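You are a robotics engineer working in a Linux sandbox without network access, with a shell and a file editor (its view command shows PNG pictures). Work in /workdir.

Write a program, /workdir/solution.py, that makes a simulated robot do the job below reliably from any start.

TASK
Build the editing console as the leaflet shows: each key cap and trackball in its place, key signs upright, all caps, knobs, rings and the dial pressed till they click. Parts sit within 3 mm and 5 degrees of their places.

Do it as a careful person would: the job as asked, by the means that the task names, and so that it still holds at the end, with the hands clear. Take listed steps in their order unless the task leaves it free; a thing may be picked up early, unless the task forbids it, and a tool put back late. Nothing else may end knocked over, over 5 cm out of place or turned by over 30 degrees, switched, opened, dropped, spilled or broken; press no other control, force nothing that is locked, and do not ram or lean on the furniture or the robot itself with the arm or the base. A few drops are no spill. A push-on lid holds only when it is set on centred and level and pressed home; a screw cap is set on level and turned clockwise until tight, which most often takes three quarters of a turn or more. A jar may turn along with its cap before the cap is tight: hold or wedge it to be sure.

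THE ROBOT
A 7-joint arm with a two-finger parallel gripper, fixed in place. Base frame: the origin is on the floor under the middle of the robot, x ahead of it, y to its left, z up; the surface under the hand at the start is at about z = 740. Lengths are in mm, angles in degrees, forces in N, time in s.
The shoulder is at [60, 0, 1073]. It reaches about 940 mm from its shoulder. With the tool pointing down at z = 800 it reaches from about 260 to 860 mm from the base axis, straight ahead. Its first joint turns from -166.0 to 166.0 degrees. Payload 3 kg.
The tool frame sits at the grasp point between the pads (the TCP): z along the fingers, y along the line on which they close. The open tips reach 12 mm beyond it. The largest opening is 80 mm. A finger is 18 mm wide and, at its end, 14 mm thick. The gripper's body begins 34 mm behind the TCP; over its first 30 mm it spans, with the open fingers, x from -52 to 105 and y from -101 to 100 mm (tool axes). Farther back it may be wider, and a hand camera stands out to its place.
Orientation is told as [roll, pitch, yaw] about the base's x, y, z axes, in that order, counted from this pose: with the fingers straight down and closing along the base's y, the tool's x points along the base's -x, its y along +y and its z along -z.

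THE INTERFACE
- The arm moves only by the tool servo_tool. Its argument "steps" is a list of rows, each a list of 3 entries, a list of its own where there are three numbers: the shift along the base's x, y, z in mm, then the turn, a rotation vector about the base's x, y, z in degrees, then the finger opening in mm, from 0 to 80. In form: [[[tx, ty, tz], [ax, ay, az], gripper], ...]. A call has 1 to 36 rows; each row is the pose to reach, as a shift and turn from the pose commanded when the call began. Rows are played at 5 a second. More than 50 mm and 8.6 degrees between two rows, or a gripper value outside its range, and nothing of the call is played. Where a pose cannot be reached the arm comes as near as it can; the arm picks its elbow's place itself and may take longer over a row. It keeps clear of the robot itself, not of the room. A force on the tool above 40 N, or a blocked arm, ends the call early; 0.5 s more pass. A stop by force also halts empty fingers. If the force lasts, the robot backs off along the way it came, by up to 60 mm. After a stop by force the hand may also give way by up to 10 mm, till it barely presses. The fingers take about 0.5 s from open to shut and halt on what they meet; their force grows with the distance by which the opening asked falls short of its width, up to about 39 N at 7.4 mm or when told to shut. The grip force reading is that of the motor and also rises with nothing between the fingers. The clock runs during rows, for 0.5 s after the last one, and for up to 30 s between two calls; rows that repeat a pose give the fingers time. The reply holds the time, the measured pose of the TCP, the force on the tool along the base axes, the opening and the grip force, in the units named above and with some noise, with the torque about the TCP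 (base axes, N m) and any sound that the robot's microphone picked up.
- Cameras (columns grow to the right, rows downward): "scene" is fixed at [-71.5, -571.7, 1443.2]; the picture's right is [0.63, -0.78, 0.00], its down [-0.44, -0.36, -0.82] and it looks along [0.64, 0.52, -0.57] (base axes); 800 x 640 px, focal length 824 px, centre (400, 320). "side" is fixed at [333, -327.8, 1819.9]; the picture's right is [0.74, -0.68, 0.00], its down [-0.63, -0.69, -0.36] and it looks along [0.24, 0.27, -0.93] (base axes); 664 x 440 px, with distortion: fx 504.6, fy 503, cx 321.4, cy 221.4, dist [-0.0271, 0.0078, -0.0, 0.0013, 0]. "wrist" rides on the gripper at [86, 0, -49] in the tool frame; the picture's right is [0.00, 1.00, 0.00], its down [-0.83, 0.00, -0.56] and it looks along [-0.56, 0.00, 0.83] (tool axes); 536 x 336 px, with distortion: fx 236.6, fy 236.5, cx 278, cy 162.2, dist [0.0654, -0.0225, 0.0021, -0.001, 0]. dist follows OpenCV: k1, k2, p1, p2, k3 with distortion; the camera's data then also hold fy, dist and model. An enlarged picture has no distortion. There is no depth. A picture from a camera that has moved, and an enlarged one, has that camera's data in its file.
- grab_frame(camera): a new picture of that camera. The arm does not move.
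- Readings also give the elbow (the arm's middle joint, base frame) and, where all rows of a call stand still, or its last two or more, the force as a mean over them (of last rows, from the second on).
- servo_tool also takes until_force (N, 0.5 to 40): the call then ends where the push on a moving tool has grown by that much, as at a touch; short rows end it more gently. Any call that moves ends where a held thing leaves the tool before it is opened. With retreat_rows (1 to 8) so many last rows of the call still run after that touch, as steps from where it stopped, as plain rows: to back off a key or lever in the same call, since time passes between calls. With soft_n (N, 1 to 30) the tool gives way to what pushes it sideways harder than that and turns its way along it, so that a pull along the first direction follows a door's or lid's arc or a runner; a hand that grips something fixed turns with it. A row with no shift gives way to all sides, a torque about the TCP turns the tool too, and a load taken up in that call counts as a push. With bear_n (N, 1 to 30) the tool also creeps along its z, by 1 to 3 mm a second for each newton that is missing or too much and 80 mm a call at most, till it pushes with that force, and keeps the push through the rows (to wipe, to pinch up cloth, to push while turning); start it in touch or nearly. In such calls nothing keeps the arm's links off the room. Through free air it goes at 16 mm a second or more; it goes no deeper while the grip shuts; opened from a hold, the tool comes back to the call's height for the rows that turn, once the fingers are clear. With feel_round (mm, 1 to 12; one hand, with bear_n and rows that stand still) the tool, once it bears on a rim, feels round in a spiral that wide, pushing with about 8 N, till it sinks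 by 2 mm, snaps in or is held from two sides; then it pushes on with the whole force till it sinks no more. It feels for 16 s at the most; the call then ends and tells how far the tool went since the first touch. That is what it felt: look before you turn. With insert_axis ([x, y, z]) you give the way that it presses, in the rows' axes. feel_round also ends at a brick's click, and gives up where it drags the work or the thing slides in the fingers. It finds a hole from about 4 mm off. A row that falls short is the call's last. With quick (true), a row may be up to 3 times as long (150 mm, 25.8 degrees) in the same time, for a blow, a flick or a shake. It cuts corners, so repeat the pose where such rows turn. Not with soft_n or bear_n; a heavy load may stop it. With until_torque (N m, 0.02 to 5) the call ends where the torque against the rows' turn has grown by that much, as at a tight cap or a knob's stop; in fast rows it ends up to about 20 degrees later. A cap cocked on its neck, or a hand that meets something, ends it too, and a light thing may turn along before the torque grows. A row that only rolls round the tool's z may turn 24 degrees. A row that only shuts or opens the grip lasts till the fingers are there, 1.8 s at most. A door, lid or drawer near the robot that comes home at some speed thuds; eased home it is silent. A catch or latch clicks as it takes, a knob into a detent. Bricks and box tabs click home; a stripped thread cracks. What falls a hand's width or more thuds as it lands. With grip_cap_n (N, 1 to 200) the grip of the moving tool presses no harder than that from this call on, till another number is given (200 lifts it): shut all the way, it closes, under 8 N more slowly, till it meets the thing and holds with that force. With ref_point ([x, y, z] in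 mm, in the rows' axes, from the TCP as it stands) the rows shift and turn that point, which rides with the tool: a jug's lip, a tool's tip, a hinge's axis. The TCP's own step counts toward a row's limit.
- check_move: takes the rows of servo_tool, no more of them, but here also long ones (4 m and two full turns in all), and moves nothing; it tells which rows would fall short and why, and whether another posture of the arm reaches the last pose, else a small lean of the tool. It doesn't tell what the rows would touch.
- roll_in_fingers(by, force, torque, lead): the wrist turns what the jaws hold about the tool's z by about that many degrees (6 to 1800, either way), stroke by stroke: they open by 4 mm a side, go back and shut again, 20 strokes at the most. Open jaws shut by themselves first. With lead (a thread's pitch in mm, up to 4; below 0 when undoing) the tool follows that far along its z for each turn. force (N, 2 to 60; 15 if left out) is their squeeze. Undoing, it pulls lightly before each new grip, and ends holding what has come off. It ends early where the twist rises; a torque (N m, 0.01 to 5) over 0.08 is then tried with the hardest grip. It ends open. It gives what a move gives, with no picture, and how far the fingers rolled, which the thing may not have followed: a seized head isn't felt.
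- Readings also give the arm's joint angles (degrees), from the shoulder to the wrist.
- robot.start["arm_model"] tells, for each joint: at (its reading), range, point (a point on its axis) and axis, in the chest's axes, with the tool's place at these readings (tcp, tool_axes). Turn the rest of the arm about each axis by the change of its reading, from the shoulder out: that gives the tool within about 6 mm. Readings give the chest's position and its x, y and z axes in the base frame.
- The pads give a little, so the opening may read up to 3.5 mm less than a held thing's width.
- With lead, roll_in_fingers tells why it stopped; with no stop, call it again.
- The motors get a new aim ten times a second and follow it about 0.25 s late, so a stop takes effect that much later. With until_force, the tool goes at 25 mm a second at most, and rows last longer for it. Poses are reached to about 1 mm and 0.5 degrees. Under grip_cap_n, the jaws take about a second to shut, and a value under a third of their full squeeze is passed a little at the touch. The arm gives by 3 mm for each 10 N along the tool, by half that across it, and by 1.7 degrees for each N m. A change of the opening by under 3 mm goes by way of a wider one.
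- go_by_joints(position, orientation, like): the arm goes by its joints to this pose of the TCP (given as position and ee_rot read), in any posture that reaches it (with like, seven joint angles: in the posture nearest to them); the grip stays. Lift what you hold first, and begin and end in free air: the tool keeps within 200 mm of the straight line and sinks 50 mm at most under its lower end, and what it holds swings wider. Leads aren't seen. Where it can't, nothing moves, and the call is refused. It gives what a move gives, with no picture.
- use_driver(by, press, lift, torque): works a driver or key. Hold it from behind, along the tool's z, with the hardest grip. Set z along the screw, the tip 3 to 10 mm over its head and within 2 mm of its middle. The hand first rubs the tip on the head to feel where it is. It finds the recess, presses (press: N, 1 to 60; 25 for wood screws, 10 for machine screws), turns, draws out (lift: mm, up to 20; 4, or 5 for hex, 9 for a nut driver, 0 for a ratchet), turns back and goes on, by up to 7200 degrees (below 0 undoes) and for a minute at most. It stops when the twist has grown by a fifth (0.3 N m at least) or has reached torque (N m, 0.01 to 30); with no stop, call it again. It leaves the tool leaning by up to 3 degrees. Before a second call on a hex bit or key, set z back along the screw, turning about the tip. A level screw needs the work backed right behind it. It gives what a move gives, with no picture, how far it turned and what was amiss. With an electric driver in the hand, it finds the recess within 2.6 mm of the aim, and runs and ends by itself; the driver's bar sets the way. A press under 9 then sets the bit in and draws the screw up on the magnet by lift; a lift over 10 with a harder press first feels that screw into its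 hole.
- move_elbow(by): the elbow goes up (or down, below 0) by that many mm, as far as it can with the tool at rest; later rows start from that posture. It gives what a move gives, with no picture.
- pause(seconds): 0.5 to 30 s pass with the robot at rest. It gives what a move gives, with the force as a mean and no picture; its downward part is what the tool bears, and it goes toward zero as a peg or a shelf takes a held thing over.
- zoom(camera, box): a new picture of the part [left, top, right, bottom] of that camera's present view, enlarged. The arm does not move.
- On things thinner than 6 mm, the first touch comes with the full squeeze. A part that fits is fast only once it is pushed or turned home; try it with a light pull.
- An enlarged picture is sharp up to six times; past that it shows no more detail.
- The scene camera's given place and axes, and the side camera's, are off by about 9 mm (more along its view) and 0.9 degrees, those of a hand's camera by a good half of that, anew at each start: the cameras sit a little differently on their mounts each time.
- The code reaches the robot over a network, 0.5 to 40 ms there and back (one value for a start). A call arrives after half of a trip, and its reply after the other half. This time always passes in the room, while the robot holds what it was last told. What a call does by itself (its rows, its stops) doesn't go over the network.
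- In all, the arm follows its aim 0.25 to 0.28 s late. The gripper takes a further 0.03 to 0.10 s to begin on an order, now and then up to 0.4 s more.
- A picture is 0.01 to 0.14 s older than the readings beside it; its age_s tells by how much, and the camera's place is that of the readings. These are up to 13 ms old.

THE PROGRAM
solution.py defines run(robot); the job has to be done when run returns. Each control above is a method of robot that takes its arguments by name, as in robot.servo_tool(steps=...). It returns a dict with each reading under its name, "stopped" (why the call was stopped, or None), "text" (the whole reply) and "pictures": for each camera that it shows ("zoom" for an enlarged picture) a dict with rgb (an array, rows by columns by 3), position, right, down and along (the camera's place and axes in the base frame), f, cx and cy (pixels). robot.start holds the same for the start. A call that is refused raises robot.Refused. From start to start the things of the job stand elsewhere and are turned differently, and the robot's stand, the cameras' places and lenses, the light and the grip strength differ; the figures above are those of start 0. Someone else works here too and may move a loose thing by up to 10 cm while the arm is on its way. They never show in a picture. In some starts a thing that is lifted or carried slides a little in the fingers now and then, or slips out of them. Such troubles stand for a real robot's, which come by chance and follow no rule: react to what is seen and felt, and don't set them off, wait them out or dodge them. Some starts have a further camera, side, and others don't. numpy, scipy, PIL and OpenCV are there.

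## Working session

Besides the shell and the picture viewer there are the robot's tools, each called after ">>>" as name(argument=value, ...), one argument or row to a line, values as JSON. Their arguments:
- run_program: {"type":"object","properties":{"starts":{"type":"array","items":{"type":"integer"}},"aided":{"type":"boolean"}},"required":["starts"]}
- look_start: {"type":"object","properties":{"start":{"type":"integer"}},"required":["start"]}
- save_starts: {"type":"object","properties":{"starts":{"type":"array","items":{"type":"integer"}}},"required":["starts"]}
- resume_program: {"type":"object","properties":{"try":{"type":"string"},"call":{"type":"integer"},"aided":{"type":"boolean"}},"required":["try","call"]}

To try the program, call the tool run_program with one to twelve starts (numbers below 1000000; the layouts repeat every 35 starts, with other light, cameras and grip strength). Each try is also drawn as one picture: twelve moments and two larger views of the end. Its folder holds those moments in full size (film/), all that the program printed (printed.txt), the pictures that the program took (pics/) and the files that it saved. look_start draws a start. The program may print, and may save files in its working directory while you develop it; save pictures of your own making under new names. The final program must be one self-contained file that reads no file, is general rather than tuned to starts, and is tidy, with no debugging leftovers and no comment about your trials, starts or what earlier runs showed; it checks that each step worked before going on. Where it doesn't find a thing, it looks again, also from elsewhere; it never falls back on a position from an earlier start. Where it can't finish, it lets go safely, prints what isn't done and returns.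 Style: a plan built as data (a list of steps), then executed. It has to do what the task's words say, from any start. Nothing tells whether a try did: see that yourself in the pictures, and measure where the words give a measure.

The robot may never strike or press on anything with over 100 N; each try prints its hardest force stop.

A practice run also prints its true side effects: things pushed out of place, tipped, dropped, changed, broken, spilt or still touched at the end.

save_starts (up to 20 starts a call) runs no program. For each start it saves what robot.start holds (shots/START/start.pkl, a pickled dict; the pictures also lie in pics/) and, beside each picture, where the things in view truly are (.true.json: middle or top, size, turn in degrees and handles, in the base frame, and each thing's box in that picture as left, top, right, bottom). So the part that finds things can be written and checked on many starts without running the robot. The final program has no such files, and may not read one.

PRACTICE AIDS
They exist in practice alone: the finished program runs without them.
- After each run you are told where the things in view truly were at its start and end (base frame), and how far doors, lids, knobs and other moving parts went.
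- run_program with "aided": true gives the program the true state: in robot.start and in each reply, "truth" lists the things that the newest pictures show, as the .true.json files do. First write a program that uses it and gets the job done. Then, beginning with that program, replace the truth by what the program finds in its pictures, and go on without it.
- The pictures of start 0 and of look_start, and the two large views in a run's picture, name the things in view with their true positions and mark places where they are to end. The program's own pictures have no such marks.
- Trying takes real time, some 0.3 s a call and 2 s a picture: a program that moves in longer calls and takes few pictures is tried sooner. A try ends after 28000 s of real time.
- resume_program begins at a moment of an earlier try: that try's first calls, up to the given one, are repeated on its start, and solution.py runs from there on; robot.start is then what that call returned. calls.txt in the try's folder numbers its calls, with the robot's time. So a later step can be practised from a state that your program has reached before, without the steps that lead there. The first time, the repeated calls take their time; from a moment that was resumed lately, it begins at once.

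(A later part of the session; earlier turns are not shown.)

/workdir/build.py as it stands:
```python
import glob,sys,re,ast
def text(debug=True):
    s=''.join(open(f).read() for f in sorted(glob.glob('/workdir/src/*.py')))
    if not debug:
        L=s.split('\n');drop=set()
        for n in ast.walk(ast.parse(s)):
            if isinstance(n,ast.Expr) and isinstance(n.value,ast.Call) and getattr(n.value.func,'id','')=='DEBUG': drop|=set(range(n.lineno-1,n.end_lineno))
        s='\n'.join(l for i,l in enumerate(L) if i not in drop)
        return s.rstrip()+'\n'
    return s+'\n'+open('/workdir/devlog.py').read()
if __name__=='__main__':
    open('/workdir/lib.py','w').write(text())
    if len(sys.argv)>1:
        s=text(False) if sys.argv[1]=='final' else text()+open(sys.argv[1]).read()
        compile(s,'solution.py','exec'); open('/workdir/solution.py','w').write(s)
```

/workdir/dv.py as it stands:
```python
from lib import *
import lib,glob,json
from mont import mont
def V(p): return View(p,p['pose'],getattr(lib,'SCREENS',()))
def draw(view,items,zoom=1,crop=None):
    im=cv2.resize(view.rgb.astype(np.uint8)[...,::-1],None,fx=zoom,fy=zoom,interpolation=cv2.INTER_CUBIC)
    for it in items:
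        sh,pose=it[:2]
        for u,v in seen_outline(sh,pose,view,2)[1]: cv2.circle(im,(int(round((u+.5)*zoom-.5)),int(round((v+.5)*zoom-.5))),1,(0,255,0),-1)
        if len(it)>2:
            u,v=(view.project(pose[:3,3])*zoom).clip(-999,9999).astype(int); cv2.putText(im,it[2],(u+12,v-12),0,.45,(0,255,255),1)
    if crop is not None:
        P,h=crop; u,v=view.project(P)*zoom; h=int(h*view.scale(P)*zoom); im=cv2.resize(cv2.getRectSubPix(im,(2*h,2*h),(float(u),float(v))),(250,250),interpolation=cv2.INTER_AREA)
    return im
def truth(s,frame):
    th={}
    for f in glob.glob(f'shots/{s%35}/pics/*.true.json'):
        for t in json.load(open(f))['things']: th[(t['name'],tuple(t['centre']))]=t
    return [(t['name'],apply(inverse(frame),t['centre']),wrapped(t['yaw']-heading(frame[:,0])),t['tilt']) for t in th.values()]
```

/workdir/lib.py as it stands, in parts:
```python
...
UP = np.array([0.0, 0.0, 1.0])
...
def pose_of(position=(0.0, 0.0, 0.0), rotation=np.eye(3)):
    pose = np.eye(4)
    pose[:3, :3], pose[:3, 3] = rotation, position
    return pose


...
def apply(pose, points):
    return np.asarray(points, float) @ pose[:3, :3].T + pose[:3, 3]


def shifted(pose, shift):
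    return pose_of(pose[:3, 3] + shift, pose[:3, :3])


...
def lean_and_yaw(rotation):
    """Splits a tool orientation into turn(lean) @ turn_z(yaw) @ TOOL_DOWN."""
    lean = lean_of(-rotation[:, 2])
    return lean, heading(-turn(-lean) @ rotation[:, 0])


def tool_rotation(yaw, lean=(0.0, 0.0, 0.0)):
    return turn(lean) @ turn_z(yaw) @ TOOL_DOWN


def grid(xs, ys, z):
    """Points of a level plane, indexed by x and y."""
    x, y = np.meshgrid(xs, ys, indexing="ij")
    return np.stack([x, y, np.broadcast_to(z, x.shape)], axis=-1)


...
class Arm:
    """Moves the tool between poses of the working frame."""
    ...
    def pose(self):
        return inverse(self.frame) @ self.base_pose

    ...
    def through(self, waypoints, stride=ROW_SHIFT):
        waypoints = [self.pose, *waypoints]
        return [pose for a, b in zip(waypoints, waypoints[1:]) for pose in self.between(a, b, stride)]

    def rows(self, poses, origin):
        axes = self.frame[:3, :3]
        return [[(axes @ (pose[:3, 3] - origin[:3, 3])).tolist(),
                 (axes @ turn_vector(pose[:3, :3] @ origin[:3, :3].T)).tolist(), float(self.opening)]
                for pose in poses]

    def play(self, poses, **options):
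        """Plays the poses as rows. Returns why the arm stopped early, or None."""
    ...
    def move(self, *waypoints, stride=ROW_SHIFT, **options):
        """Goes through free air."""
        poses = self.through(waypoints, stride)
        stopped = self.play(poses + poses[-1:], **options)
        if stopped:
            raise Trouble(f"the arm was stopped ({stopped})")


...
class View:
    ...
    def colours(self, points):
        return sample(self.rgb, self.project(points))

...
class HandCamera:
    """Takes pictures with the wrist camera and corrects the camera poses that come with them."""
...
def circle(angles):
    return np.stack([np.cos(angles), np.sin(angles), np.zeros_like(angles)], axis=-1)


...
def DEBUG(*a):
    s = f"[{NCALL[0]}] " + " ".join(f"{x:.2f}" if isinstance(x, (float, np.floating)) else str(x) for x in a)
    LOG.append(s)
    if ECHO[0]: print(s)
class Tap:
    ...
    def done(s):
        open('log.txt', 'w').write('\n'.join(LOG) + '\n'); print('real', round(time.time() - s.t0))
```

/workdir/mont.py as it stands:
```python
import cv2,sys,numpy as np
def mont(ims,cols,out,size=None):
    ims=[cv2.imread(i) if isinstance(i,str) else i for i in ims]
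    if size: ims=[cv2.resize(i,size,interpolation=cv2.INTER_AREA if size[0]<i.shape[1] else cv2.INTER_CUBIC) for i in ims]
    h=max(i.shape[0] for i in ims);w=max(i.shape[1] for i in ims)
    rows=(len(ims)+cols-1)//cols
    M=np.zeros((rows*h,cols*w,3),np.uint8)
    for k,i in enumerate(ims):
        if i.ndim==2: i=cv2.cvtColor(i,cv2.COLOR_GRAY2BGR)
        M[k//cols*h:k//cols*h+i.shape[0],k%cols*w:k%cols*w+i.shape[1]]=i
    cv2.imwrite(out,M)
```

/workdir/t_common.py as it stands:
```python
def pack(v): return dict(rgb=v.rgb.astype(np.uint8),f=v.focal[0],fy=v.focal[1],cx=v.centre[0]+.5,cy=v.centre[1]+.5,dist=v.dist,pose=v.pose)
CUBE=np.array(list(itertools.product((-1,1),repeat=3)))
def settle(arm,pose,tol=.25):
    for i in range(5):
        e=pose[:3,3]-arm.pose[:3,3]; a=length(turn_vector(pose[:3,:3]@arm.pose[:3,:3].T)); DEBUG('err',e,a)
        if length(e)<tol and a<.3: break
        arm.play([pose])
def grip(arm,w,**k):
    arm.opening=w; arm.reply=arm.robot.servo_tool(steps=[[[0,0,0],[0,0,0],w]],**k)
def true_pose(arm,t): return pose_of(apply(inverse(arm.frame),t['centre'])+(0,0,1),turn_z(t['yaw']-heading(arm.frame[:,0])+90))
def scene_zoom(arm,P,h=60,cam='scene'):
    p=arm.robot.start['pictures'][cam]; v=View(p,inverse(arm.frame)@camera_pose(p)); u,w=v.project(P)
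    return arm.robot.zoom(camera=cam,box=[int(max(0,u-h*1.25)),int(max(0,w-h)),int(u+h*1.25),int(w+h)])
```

```bash
cd /workdir && grep -vE '>|calib|err' runs/012_start0/log.txt | cut -c1-150; grep -E ' 1 \[0 0 0' runs/012_start0/log.txt | cut -c1-150; python3 - <<'E'
from mont import *
import glob
f=sorted(glob.glob('runs/012_start0/pics/*.png'))[-35:]
mont([f[7*i+j] for i in range(5) for j in (1,2,3,4,5)],5,'v/a.png',(300,195))
E
```

```text
[0] board 0.46 [611.8  24. ] 0.00
[2] bars 0.87 [ 2. -5.] 0.00
[20] kept None
[24] knob [-162.26  261.89    8.51] [-159.73  261.5     9.66] [0.819706425680567, 0.8012536832308289]
[32] held [0.47 0.09 6.75] [ 0.59 -0.22  6.22]
[35] cap at [ 0.81  0.78 59.46] [-1.0, 0.3, -0.5] 
[36] cap at [ 0.81  0.68 59.16] [-0.4, -0.5, 0.7] 
[37] cap at [ 0.5   0.78 58.56] [-3.6, -1.0, 4.7] 
[38] cap at [ 0.18  0.77 54.46] [-1.8, -1.5, 1.0] 
[39] cap at [ 0.28  0.67 54.26] [-3.4, -1.7, 1.3] 
[40] cap at [ 0.18  0.77 51.76] [-3.2, -2.3, 0.9] 
[41] cap at [ 0.48  0.87 50.16] [-4.5, -3.4, 0.7] 
[42] cap at [ 0.38  0.77 49.96] [-1.7, -2.1, 1.3] 
[43] cap at [ 0.49  0.77 49.86] [-3.8, -0.9, 3.1] 
[44] cap at [ 0.58  0.77 49.76] [-7.5, -2.0, 7.6] 
[45] cap at [ 0.49  0.67 49.46] [-8.1, -1.4, 10.6] 
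[46] cap at [-0.11  0.47 48.86] [-6.9, -0.8, 11.2] snap
[47] cap at [-0.11  0.47 48.86] [-12.6, -1.7, 16.9] 
[48] cap at [-0.01  0.47 48.86] [-12.6, -1.3, 18.5] 
[49] cap at [-0.    0.46 48.56] [-11.6, -3.1, 21.8] 
[50] cap at [ 0.1   0.66 47.36] [-12.4, -3.7, 21.2] 
[51] cap at [ 0.11  0.67 47.36] [-11.1, -2.9, 24.1] 
[60] placed [ 0.35  0.01 48.41] [ 0.65 -0.32  0.  ] [0.757150545259562, 0.7010824548282277, 0.6105679797047053]
[64] ball [-176.11 -254.11   16.51] [-176.02 -254.38   16.  ] [0.8103588499644513, 0.7758222852889576]
[75] held [ 0.22 -0.75  7.61] [-0.81 -1.03  7.86]
[78] cap at [ 0.5   0.59 51.7 ] [-0.6, -0.2, -0.6] 
[79] cap at [ 1.1  -0.11 50.7 ] [-0.9, 0.1, -1.2] 
[80] cap at [ 1.   -0.21 49.2 ] [-0.5, 0.3, -0.5] 
[81] cap at [ 1.1  -0.31 47.9 ] [0.4, -0.1, 0.4] 
[82] cap at [ 1.3  -0.31 45.4 ] [0.5, 0.2, 0.1] 
[83] cap at [ 1.41 -0.4  45.1 ] [-2.0, -0.8, 2.7] 
[84] cap at [ 1.5  -0.29 45.1 ] [-0.1, 0.9, 7.0] 
[93] placed [ 1.17 -0.1  43.83] [-0.01  0.01 -0.  ] [0.915715806972266, 0.8013812117367779, 0.6868807530338938]
[97] ring [ 131.91 -301.02   15.51] [ 132.41 -300.81   16.6 ] [0.8862910328568533, 0.933880339161622]
[107] held [-0.1   1.01  5.81] [-0.44  0.73  6.31]
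[110] cap at [-0.63  0.1  54.9 ] [0.0, 0.5, -0.3] 
[111] cap at [-1.53 -0.3  54.  ] [-0.6, 0.3, -0.7] 
[112] cap at [-0.63  0.3  51.8 ] [-1.1, 0.5, -0.8] 
[113] cap at [-0.63  0.4  50.6 ] [0.0, -0.4, -0.4] 
[114] cap at [-1.33 -0.2  49.4 ] [-0.6, -0.1, 0.4] 
[115] cap at [-1.42 -0.39 48.7 ] [-0.3, -0.6, 1.1] 
[116] cap at [-0.51 -0.6  48.6 ] [-2.5, 0.5, 4.8] 
[117] cap at [-0.02 -0.59 44.8 ] [0.8, 0.3, 0.6] snap
[118] cap at [-0.02 -0.59 44.8 ] [1.0, -1.4, 2.8] 
[119] cap at [-0.02 -0.59 44.8 ] [-2.3, -0.6, 8.6] 
[120] cap at [-0.02 -0.59 44.8 ] [-3.8, -1.2, 11.5] 
[121] cap at [-0.01 -0.59 44.8 ] [-3.2, -2.4, 12.0] 
[122] cap at [-0.01 -0.59 44.8 ] [-4.3, -3.3, 16.7] 
[123] cap at [ 0.08 -0.59 44.8 ] [-5.1, -3.7, 21.9] 
[124] cap at [ 0.08 -0.59 44.7 ] [-6.7, -2.8, 25.2] 
[133] placed [-0.21 -0.36 44.46] [-0.08 -0.1   0.  ] [0.9401662013609385, 0.8692716250737889, 0.8624668790562209]
[137] bring [156.82  11.99  16.51] [158.24   9.21  15.86] [0.870716456611843, 0.8651562991097189]
[144] held [0.41 0.03 5.45] [ 0.51 -0.02  5.36]
[147] cap at [-0.57  1.22 51.46] [-0.3, 0.2, -0.4] 
[148] cap at [-0.47  1.32 50.16] [-0.2, -0.8, 0.4] 
[149] cap at [-0.57  1.12 49.36] [1.3, -0.3, 0.8] 
[150] cap at [-0.27  0.22 47.46] [1.9, -2.3, 1.0] 
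[151] cap at [-0.26  0.22 46.66] [1.8, -2.7, 0.1] 
[152] cap at [-0.37  0.33 45.16] [1.8, -2.3, 0.6] 
[153] cap at [-0.34  0.23 44.06] [3.6, -3.5, -0.2] snap
[154] cap at [-0.34  0.23 44.06] [1.4, -2.5, 7.5] 
[155] cap at [-0.34  0.23 43.96] [0.1, -2.4, 9.7] 
[156] cap at [-0.34  0.23 43.96] [-1.3, -2.6, 13.8] 
[157] cap at [-0.34  0.23 43.96] [-2.7, -2.4, 19.1] 
[158] cap at [-0.24  0.23 43.96] [-4.7, -2.9, 21.5] 
[159] cap at [-0.24  0.23 43.96] [-5.8, -1.9, 27.4] 
[168] placed [-0.55  0.1  44.2 ] [-0.44  0.98  0.  ] [0.841258883852347, 0.8307830794405067, 0.8375147713317823]
[172] dial [ 119.94 -395.02   12.51] [ 119.63 -396.67   11.49] [0.22344950226147414, 0.29704378534270526]
[179] held [ 0.79 -0.05 12.72] [ 1.41 -0.04 13.01]
[182] cap at [ 0.4  -0.37 66.29] [0.0, 0.6, -0.7] 
[183] cap at [ 0.2  -0.07 64.79] [0.2, 0.5, 0.3] 
[184] cap at [ 0.3  -0.47 63.69] [0.6, -0.4, -0.6] 
[185] cap at [ 0.17 -0.76 61.59] [-2.4, 1.7, -0.5] 
[186] cap at [ 0.2  -0.87 59.79] [-0.7, 0.4, -0.6] 
[187] cap at [ 0.2  -0.77 58.29] [-0.4, 0.0, -0.9] 
[188] cap at [ 0.2  -0.77 56.99] [-0.4, -1.0, 0.1] 
[189] cap at [ 0.   -0.67 55.59] [0.7, 0.8, -0.3] 
[190] cap at [ 0.18 -0.48 55.39] [-2.1, -0.6, 2.7] 
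[191] cap at [ 0.28 -0.48 55.29] [-4.8, -0.5, 8.6] 
[192] cap at [ 0.3  -0.47 55.19] [-4.9, -1.0, 11.0] 
[193] cap at [-0.04 -0.44 54.39] [-7.9, 4.0, 14.8] snap
[194] cap at [-0.03 -0.46 54.39] [-7.9, 1.8, 15.4] 
[195] cap at [ 0.07 -0.46 54.39] [-7.7, 3.0, 18.3] 
[196] cap at [ 0.07 -0.56 54.39] [-9.3, 3.8, 24.8] 
[205] placed [ 0.19  0.09 53.16] [ 1.75 -3.14  0.02] [0.6045493049110111, 0.6278252596300067, 0.6125655495629584]
[29]    > servo_tool 1 [0 0 0]  t 37.80 [456.0, 281.5, 756.9] [0.1, 0.0, -0.1] F [0.2, 0.1, -0.1] w 21.70 39.20  {'mean force': [0.13, 0.14, 0.1]}
[53]    > servo_tool 1 [0 0 0]  t 57.40 [665.4, -39.8, 793.4] [0.1, 0.0, -59.8] F [0.8, -1.0, 0.3] w 30.90 0.10  {'mean force': [-0.26, -0.1, 0.74]}
[72]    > servo_tool 1 [0 0 0]  t 76.80 [439.3, -233.5, 764.1] [-0.1, -0.1, -0.1] F [0.0, -0.1, 0.1] w 32.40 39.00  {'mean force': [-0.27, -0.05, -0.0
[86]    > servo_tool 1 [0 0 0]  t 88.80 [568.6, 62.6, 793.2] [-0.1, -0.2, -60.4] F [-0.6, -0.3, 0.2] w 42.50 0.10  {'mean force': [-0.16, 0.02, 0.32]}
[104]    > servo_tool 1 [0 0 0]  t 108.30 [747.4, -281.8, 762.9] [0.0, 0.0, 0.1] F [-0.4, 0.5, -0.4] w 52.80 39.40  {'mean force': [0.19, -0.02, 0.11]
[126]    > servo_tool 1 [0 0 0]  t 126.70 [567.0, 62.6, 791.0] [0.0, -0.5, -59.6] F [-0.6, 1.3, 0.0] w 63.80 0.00  {'mean force': [0.16, 0.01, 0.12]}
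[141]    > servo_tool 1 [0 0 0]  t 143.20 [773.8, 29.2, 761.8] [-0.1, -0.3, -0.2] F [0.1, -0.4, -0.5] w 57.10 39.10  {'mean force': [0.0, 0.21, -0.03]
[161]    > servo_tool 1 [0 0 0]  t 160.00 [566.8, -93.9, 789.9] [-0.1, -0.5, -60.2] F [0.4, -0.4, 0.4] w 65.20 0.10  {'mean force': [0.2, -0.01, 0.26]
[176]    > servo_tool 1 [0 0 0]  t 176.90 [735.5, -376.6, 764.7] [0.0, 0.1, 0.0] F [-0.4, 0.0, -0.5] w 34.60 39.20  {'mean force': [-0.05, -0.08, 0.11
[198]    > servo_tool 1 [0 0 0]  t 194.90 [567.8, -95.1, 807.5] [0.1, 0.1, -60.3] F [0.7, 1.0, -0.7] w 43.80 0.10  {'mean force': [0.13, -0.13, 0.04]}
```

View /workdir/v/a.png

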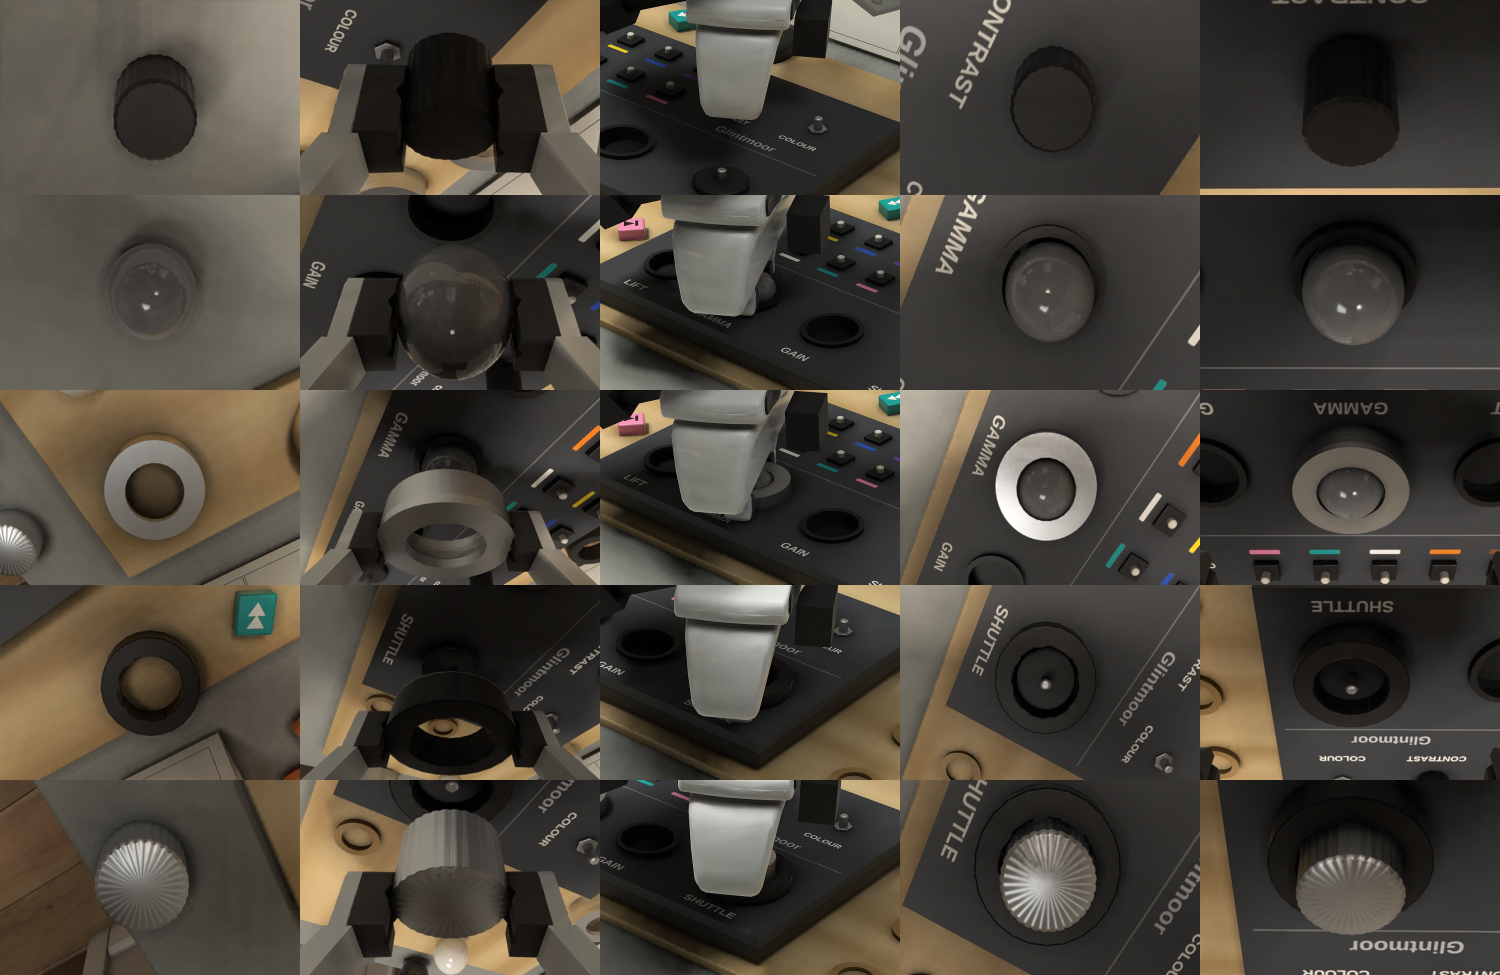

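```bash
cd /workdir
sed -n 1,12p runs/012_start0/calls.txt | cut -c1-200; python3 - <<'E'
import json,glob,collections
c=collections.Counter()
for f in glob.glob('/workdir/shots/*/pics/*.true.json'):
    for t in json.load(open(f))['things']:
        c[(t['name'],str(t.get('size')))]+=1
print(c); print(t)
E
```

```text
1 7.0 s servo_tool
2 7.0 s zoom
3 9.1 s servo_tool
4 9.1 s zoom
5 10.7 s servo_tool
6 10.7 s zoom
7 13.3 s servo_tool
8 13.3 s zoom
9 15.9 s servo_tool
10 15.9 s zoom
11 17.5 s servo_tool
12 17.5 s zoom
Counter({('silver ball ring', '[56.0, 53.0, 15.0]'): 315, ('black trackball', '[34.0, 34.0, 34.0]'): 105, ('grey trackball', '[34.0, 34.0, 34.0]'): 105, ('white trackball', '[34.0, 34.0, 34.0]'): 105, ('green key cap', '[20.0, 20.0, 13.0]'): 105, ('red key cap', '[20.0, 20.0, 13.0]'): 105, ('yellow key cap', '[20.0, 20.0, 13.0]'): 105, ('blue key cap', '[20.0, 20.0, 13.0]'): 105, ('purple key cap', '[20.0, 20.0, 13.0]'): 105, ('brown key cap', '[20.0, 20.0, 13.0]'): 105, ('orange key cap', '[20.0, 20.0, 13.0]'): 105, ('white key cap', '[20.0, 20.0, 13.0]'): 105, ('teal key cap', '[20.0, 20.0, 13.0]'): 105, ('pink key cap', '[20.0, 20.0, 13.0]'): 105})
{'name': 'silver ball ring', 'centre': [678.0, 484.0, 756.0], 'size': [56.0, 53.0, 15.0], 'yaw': -48.0, 'tilt': 0, 'foot_top_z': [749.0, 764.0], 'box': [319, 192, 350, 220]}
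```

```bash
cd /workdir && python3 - <<'E'
from dv import *
d=pickle.load(open('runs/012_start0/meas.pkl','rb'))
ims=[]
for n,h,R in (('ring',7.5,28),('bring',7,28.7)):
    q=d[n][0]; v=V(d[n][1])
    rs=np.arange(R-3,R+3,.05); an=np.radians(np.arange(0,360,5))
    P=apply(q,rs[None,:,None]*circle(an)[:,None]+h*UP)
    g=np.abs(gaussian_filter1d(v.colours(P).mean(-1),3,axis=1,order=1))
    print(n,rs[g.argmax(1)].round(1))
    ims.append(v.colours(apply(q,grid(np.arange(35,-35,-.125),np.arange(35,-35,-.125),h))).astype(np.uint8)[...,::-1])
ims.append(d['ring_held'][0]['rgb'][...,::-1])
mont(ims,3,'v/a.png')
E
```

```text
ring [28.  27.9 28.  27.9 28.  27.9 27.9 28.  28.  28.  28.  28.  28.1 28.1 28.1 28.1 28.1 28.1 28.1 28.1 28.1 28.1 28.1 28.1 28.2 28.1 28.2 28.2 28.2 28.2 28.2 28.2 28.2 28.2 28.2 28.2 28.2 28.2 28.2
 28.2 28.1 28.2 28.2 28.1 28.1 28.2 28.1 28.1 28.1 28.1 28.1 28.1 28.  28.  28.  28.  28.  28.  27.9 28.  27.9 27.9 27.9 28.  27.9 27.9 28.  27.9 28.  27.9 28.  28. ]
bring [28.2 28.7 28.8 28.9 28.1 28.2 28.3 28.2 28.2 29.  28.2 28.8 28.4 28.2 28.8 29.1 28.3 28.4 28.6 28.4 28.5 30.6 30.6 30.6 28.8 30.6 28.6 30.6 28.6 28.6 28.7 28.6 28.6 29.2 28.4 29.1 29.1 28.9 29.
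 29.  28.9 28.9 28.9 28.8 28.8 28.8 28.1 28.7 28.7 28.  28.6 28.7 27.9 28.7 28.  27.9 28.6 28.7 28.5 28.6 28.8 28.6 28.6 28.8 28.  28.7 28.8 28.7 28.7 28.9 28.7 28.8]
```

View /workdir/v/a.png

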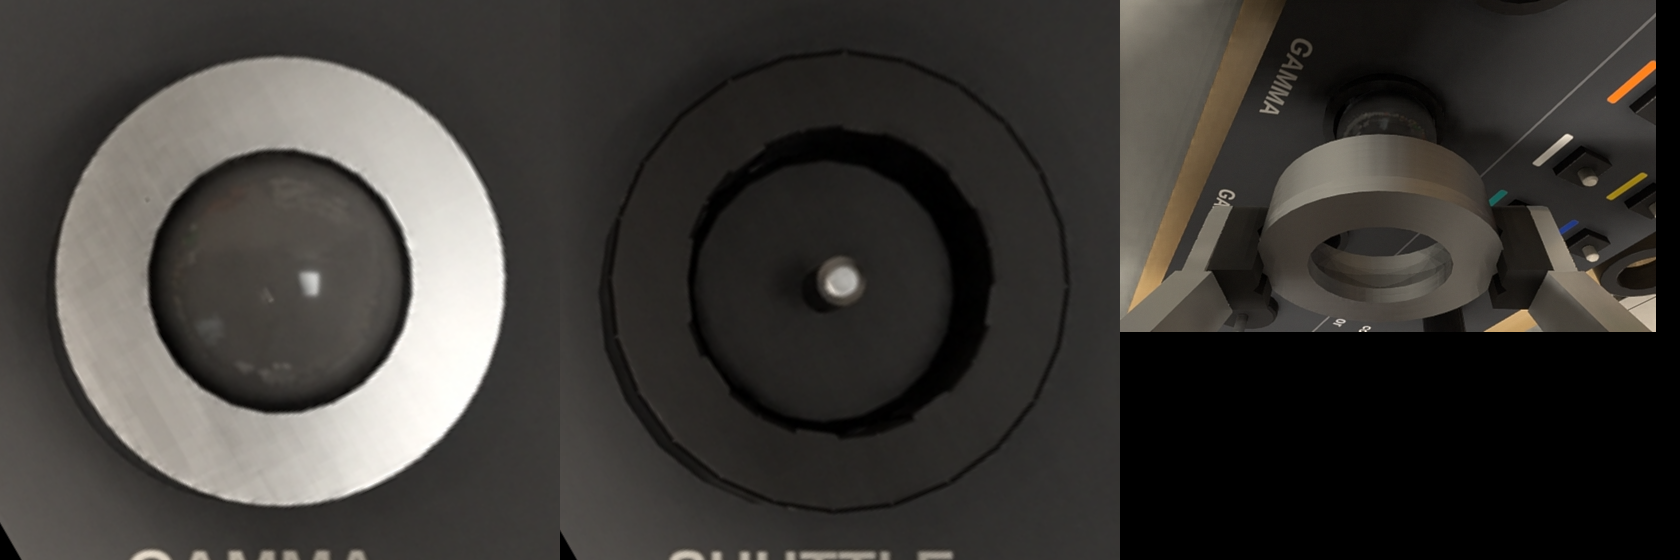

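```bash
cd /workdir && python3 - <<'E'
import re,numpy as np
np.set_printoptions(suppress=True,precision=1)
c=np.array([448.5, 185.2, 1025.7])
for l in open('runs/012_start0/log.txt'):
    m=re.match(r'\[(\d+)\]\s+> servo_tool (\d+) \[(.*?)\].*? t \S+ \[(.*?)\] \[(.*?)\]',l)
    if m:
        s=np.array(m[3].split(),float); p=np.array(m[4].split(','),float); c=c+s
        if int(m[1])<110 and (int(m[2])>1 or abs(s[2]+1.5)>.01): print(m[1],m[2],s,'err',p-c,m[5])
E
cat t_common.py > t_e3.py; cat >> t_e3.py <<'E'
def run(robot):
    robot=Tap(robot); out={}
    try:
        arm=Arm(robot); cam=HandCamera(arm); arm.frame=pose_of((615.23,20.08,740.5))
        def chk(name,ps):
            d=arm.through(ps); d=d[::-1][::int(np.ceil(len(d)/36))][::-1]
            try: r=robot.check_move(steps=arm.rows(d,arm.pose)); DEBUG(name,r)
            except robot.Refused as e: DEBUG(name,'refused',e)
        arm.move(pose_of((-200,0,150),tool_rotation(-90)))
        chk('wrap',[pose_of((-200,0,150),tool_rotation(180))])
        chk('wrap2',[pose_of((-200,0,150),tool_rotation(180)),pose_of((-200,0,150),tool_rotation(-90))])
        chk('far',[pose_of((300,0,150),tool_rotation(0))])
        chk('inward',[pose_of((-200,0,20),tool_rotation(0,(0,60,0)))])
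        arm.opening=20
        for P,yaw,lean in (((-220,-60),90,(-60,0,0)),((-220,-60),90,(-68,0,0)),((-220,-60),90,(25,0,0)),((-220,-60),90,(35,0,0)),((-220,-60),0,(22,0,0)),((-220,-60),0,(32,0,0)),((-220,-60),0,(-32,0,0)),((-160,-60),180,(0,-50,0))):
            p=pose_of((*P,60),tool_rotation(yaw,lean)); chk('go',[p]); arm.move(p)
            arm.play(arm.through([shifted(p,(0,0,-52))],2),until_force=3)
            DEBUG('touch',yaw,lean,arm.pose[:3,3],lean_and_yaw(arm.pose[:3,:3]),arm.reply['ft_torque'],arm.reply['wrist_force'],arm.reply['joint angles'])
            scene_zoom(arm,arm.pose[:3,3]+(0,0,50),140)
            arm.move(p)
    finally:
        robot.done()
E
python3 build.py t_e3.py
```

```text
1 6 [156.5 -97.2  18.1] err [ 1.8 -0.6  0.6] 0.0, 0.1, 0.0
3 5 [ 103.8   -4.4 -114.4] err [-0.6  0.1 -0.5] 0.1, 25.1, 0.2
5 5 [-51.9 146.3 -12.5] err [0.7 0.9 0. ] -0.2, -0.1, -0.4
7 10 [ -38.2 -146.4    6.7] err [ 0.2 -0.2  0.3] -8.8, -18.1, -63.3
9 10 [-23.4  -0.9 -19.1] err [0.6 0.3 0.9] 0.1, -22.0, 0.1
11 5 [ 42.3   0.1 -49.3] err [-0.8 -1.4 -0.3] -0.1, 7.9, -0.4
13 5 [ -11.8 -171.5   62.2] err [-1.5  0.9 -0.1] 0.0, 0.1, 0.5
15 5 [ 40.7  37.9 -44.9] err [0.2 0.7 0.6] 28.2, 0.1, -0.1
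17 11 [-32.7  47.9  24. ] err [ 0.1 -0.1  0.5] -0.4, -0.1, 74.9
19 11 [19.3 82.1 15. ] err [-1.1  0.3  0.1] 0.3, 0.1, 150.0
21 14 [-241.2  152.2  -43.1] err [-1.3  1.1  0.5] -0.1, 0.0, 49.9
23 11 [41.5 50.  40.1] err [ 0.3  0.2 -0.3] -0.2, 0.1, -29.8
25 5 [   1.8    0.1 -116. ] err [-1.9 -1.4 -1.5] 0.3, -0.1, -0.1
26 2 [  2.2   1.6 -33.8] err [-0.3 -1.2 -2. ] 0.0, 0.2, -0.1
27 1 [-1.6 -0.2  0.5] err [-0.2 -0.5 -0.9] -0.3, -0.3, -0.1
28 1 [-0.1 -0.7 -1.1] err [ 0.  -1.  -1.3] 0.1, 0.0, -0.1
29 1 [0. 0. 0.] err [ 0.3 -0.6 -1.2] 0.1, 0.0, -0.1
30 3 [-0.5  0.1 80.3] err [-0.6 -1.5 -1.4] 0.1, 0.0, -0.1
31 10 [ 210.7 -321.1    1.2] err [-2.3 -1.9 -0.8] 0.2, 0.0, -59.8
33 2 [  1.8   0.4 -30.6] err [-0.9 -2.  -0.1] 0.2, 0.0, -60.3
34 2 [-1.4  0.1 -0.7] err [-0.4 -0.9  0.4] 0.2, 0.1, -59.8
53 1 [0. 0. 0.] err [-0.9 -1.4 10.6] 0.1, 0.0, -59.8
54 3 [-0.  -0.6 74.8] err [-1.   0.9  0.4] 0.1, 0.0, -60.3
55 3 [ 14.6 -27.6  77.8] err [-0.1  1.   2.7] -0.3, -0.1, -59.8
57 9 [-75.6  25.6 -54. ] err [-0.7 -0.9 -0.3] 0.0, 0.0, -0.2
59 10 [ 40.1 -54.4   3. ] err [-0.8 -1.  -0.7] 0.0, 0.0, 70.2
61 8 [-247.8 -188.    -7.2] err [ 1.1 -1.3 -2.1] 0.1, 0.2, 49.9
63 11 [39.4 51.1 41.9] err [-0.3 -0.5  0.1] -0.2, -0.2, -30.1
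65 5 [   2.4   -1.5 -120.7] err [-0.4 -0.1 -0.1] 0.5, 0.3, 0.0
66 2 [  0.1  -0.4 -34.8] err [-1.7 -0.6  0.5] -0.1, -0.1, -0.1
67 1 [ 1.3  0.5 -0.6] err [-1.6 -1.1  1.3] -0.1, -0.1, -0.1
68 1 [-0.1  0.5 -0.8] err [-1.5 -0.2  1. ] -0.1, -0.1, -0.1
69 1 [-0.1 -0.9  0.3] err [-1.4 -0.8  0.5] -0.1, -0.1, -0.1
70 1 [-0.1  0.6  0.5] err [-0.4 -1.   0.2] 0.3, 0.2, 0.4
71 1 [-1.   0.2  0.3] err [-0.2 -0.2  0.9] -0.1, -0.1, -0.1
72 1 [0. 0. 0.] err [-0.2 -0.2  0.8] -0.1, -0.1, -0.1
73 3 [-0.2 -0.8 79.4] err [-0.5 -0.1  3. ] -0.1, -0.1, -0.1
74 9 [129.2 297.5 -13.6] err [-0.6  2.1  0.5] 0.0, 0.3, -60.0
76 2 [ -0.6  -2.6 -27.5] err [-0.9  0.   1. ] 0.0, -0.2, -60.0
77 2 [ 0.3  2.1 -0.5] err [-0.5  0.3  1. ] -0.1, -0.2, -60.5
86 1 [0. 0. 0.] err [ 0.4 -0.3  2.6] -0.1, -0.2, -60.4
87 3 [-1.3  0.3 68.9] err [-0.4 -0.7 -0.4] -0.1, -0.1, -60.0
88 3 [ 15.5 -25.2  75.7] err [ 0.1 -3.2 -0.2] -0.2, -0.1, -59.9
90 9 [-75.2  28.2 -52. ] err [-0.4  1.   0.5] 0.0, 0.0, 0.1
92 10 [ 40.  -60.5  -0.7] err [0.4 0.  0.1] 0.1, 0.1, 69.8
94 10 [ 157.2 -337.1   -7.1] err [-0.3 -1.8 -1.3] -0.1, 0.1, 50.0
96 11 [42.  52.6 41.9] err [ 0.6 -0.4  0.5] 0.2, -0.1, -30.3
98 5 [   0.5   -1.6 -119.7] err [-0.4 -0.3  0.7] -0.2, 0.1, 0.2
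99 2 [  1.   -0.1 -35.2] err [-1.8  0.2  1.9] 0.0, 0.0, 0.0
100 1 [ 1.4 -0.5 -1.2] err [-1.2 -0.8  1.1] 0.0, 0.0, 0.0
101 1 [-0.6  1.   0.8] err [-0.6 -0.1  0.7] 0.0, 0.0, 0.0
102 1 [-0.6 -0.7  0.4] err [0.1 0.7 0.6] 0.0, 0.0, 0.0
103 1 [-0.7 -0.8  0.1] err [0.5 0.1 0.5] 0.0, 0.0, 0.0
104 1 [0. 0. 0.] err [ 0.  -0.3  0.4] 0.0, 0.0, 0.1
105 3 [ 0.1  1.  80.2] err [ 1.3 -0.1  1.9] 0.0, 0.0, 0.0
106 10 [-182.5  343.3  -12.3] err [ 0.6  0.5 -1.5] 0.2, 0.1, -60.1
108 2 [  1.5  -0.1 -26.6] err [ 0.4  0.2 -1. ] -0.2, 0.1, -60.1
109 2 [ 0.2  0.3 -0.5] err [ 0.   0.5 -0.6] -0.1, -0.4, -59.6
```

>>> run_program(
  starts=[0],
  aided=true,
)

```text
start 0: the program ran to its end; ended at 70 s after 46 calls; force stops 0; side effects: none; picture: runs/013_start0/film.png
truly, at the start (base frame, mm): black trackball middle [674.0, -368.0, 757.0], turned 80.0 degrees; grey trackball middle [439.0, -234.0, 757.0], turned 13.0 degrees; white trackball middle [672.0, -279.0, 766.0], turned -29.0 degrees; green key cap middle [605.0, 306.0, 755.0], turned 106.0 degrees; red key cap middle [414.0, 336.0, 746.0], turned 108.0 degrees; yellow key cap middle [667.0, 225.0, 755.0], turned 65.0 degrees; blue key cap middle [632.0, 352.0, 755.0], turned 99.0 degrees; purple key cap middle [540.0, 392.0, 750.0], turned -173.0 degrees; brown key cap middle [738.0, 190.0, 755.0], turned 82.0 degrees; orange key cap middle [758.0, 349.0, 755.0], turned 165.0 degrees; white key cap middle [420.0, 116.0, 746.0], turned 67.0 degrees; teal key cap middle [767.0, 97.0, 755.0], turned 152.0 degrees; pink key cap middle [610.0, 228.0, 755.0], turned -44.0 degrees; silver ball ring middle [591.0, -350.0, 753.0], turned 96.0 degrees; silver ball ring middle [747.0, -281.0, 756.0], turned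 139.0 degrees; silver ball ring middle [770.0, -175.0, 756.0], turned -21.0 degrees
truly, at the end (base frame, mm): black trackball middle [674.0, -368.0, 757.0], turned 80.0 degrees; grey trackball middle [439.0, -234.0, 757.0], turned 13.0 degrees; white trackball middle [672.0, -279.0, 766.0], turned -29.0 degrees; green key cap middle [605.0, 306.0, 755.0], turned 106.0 degrees; red key cap middle [414.0, 336.0, 746.0], turned 108.0 degrees; yellow key cap middle [667.0, 225.0, 755.0], turned 65.0 degrees; blue key cap middle [632.0, 352.0, 755.0], turned 99.0 degrees; purple key cap middle [540.0, 392.0, 750.0], turned -173.0 degrees; brown key cap middle [738.0, 190.0, 755.0], turned 82.0 degrees; orange key cap middle [758.0, 349.0, 755.0], turned 165.0 degrees; white key cap middle [420.0, 116.0, 746.0], turned 67.0 degrees; teal key cap middle [767.0, 97.0, 755.0], turned 152.0 degrees; pink key cap middle [610.0, 228.0, 755.0], turned -44.0 degrees; silver ball ring middle [591.0, -350.0, 753.0], turned 96.0 degrees; silver ball ring middle [747.0, -281.0, 756.0], turned 139.0 degrees; silver ball ring middle [770.0, -175.0, 756.0], turned -21.0 degrees
real 67
```

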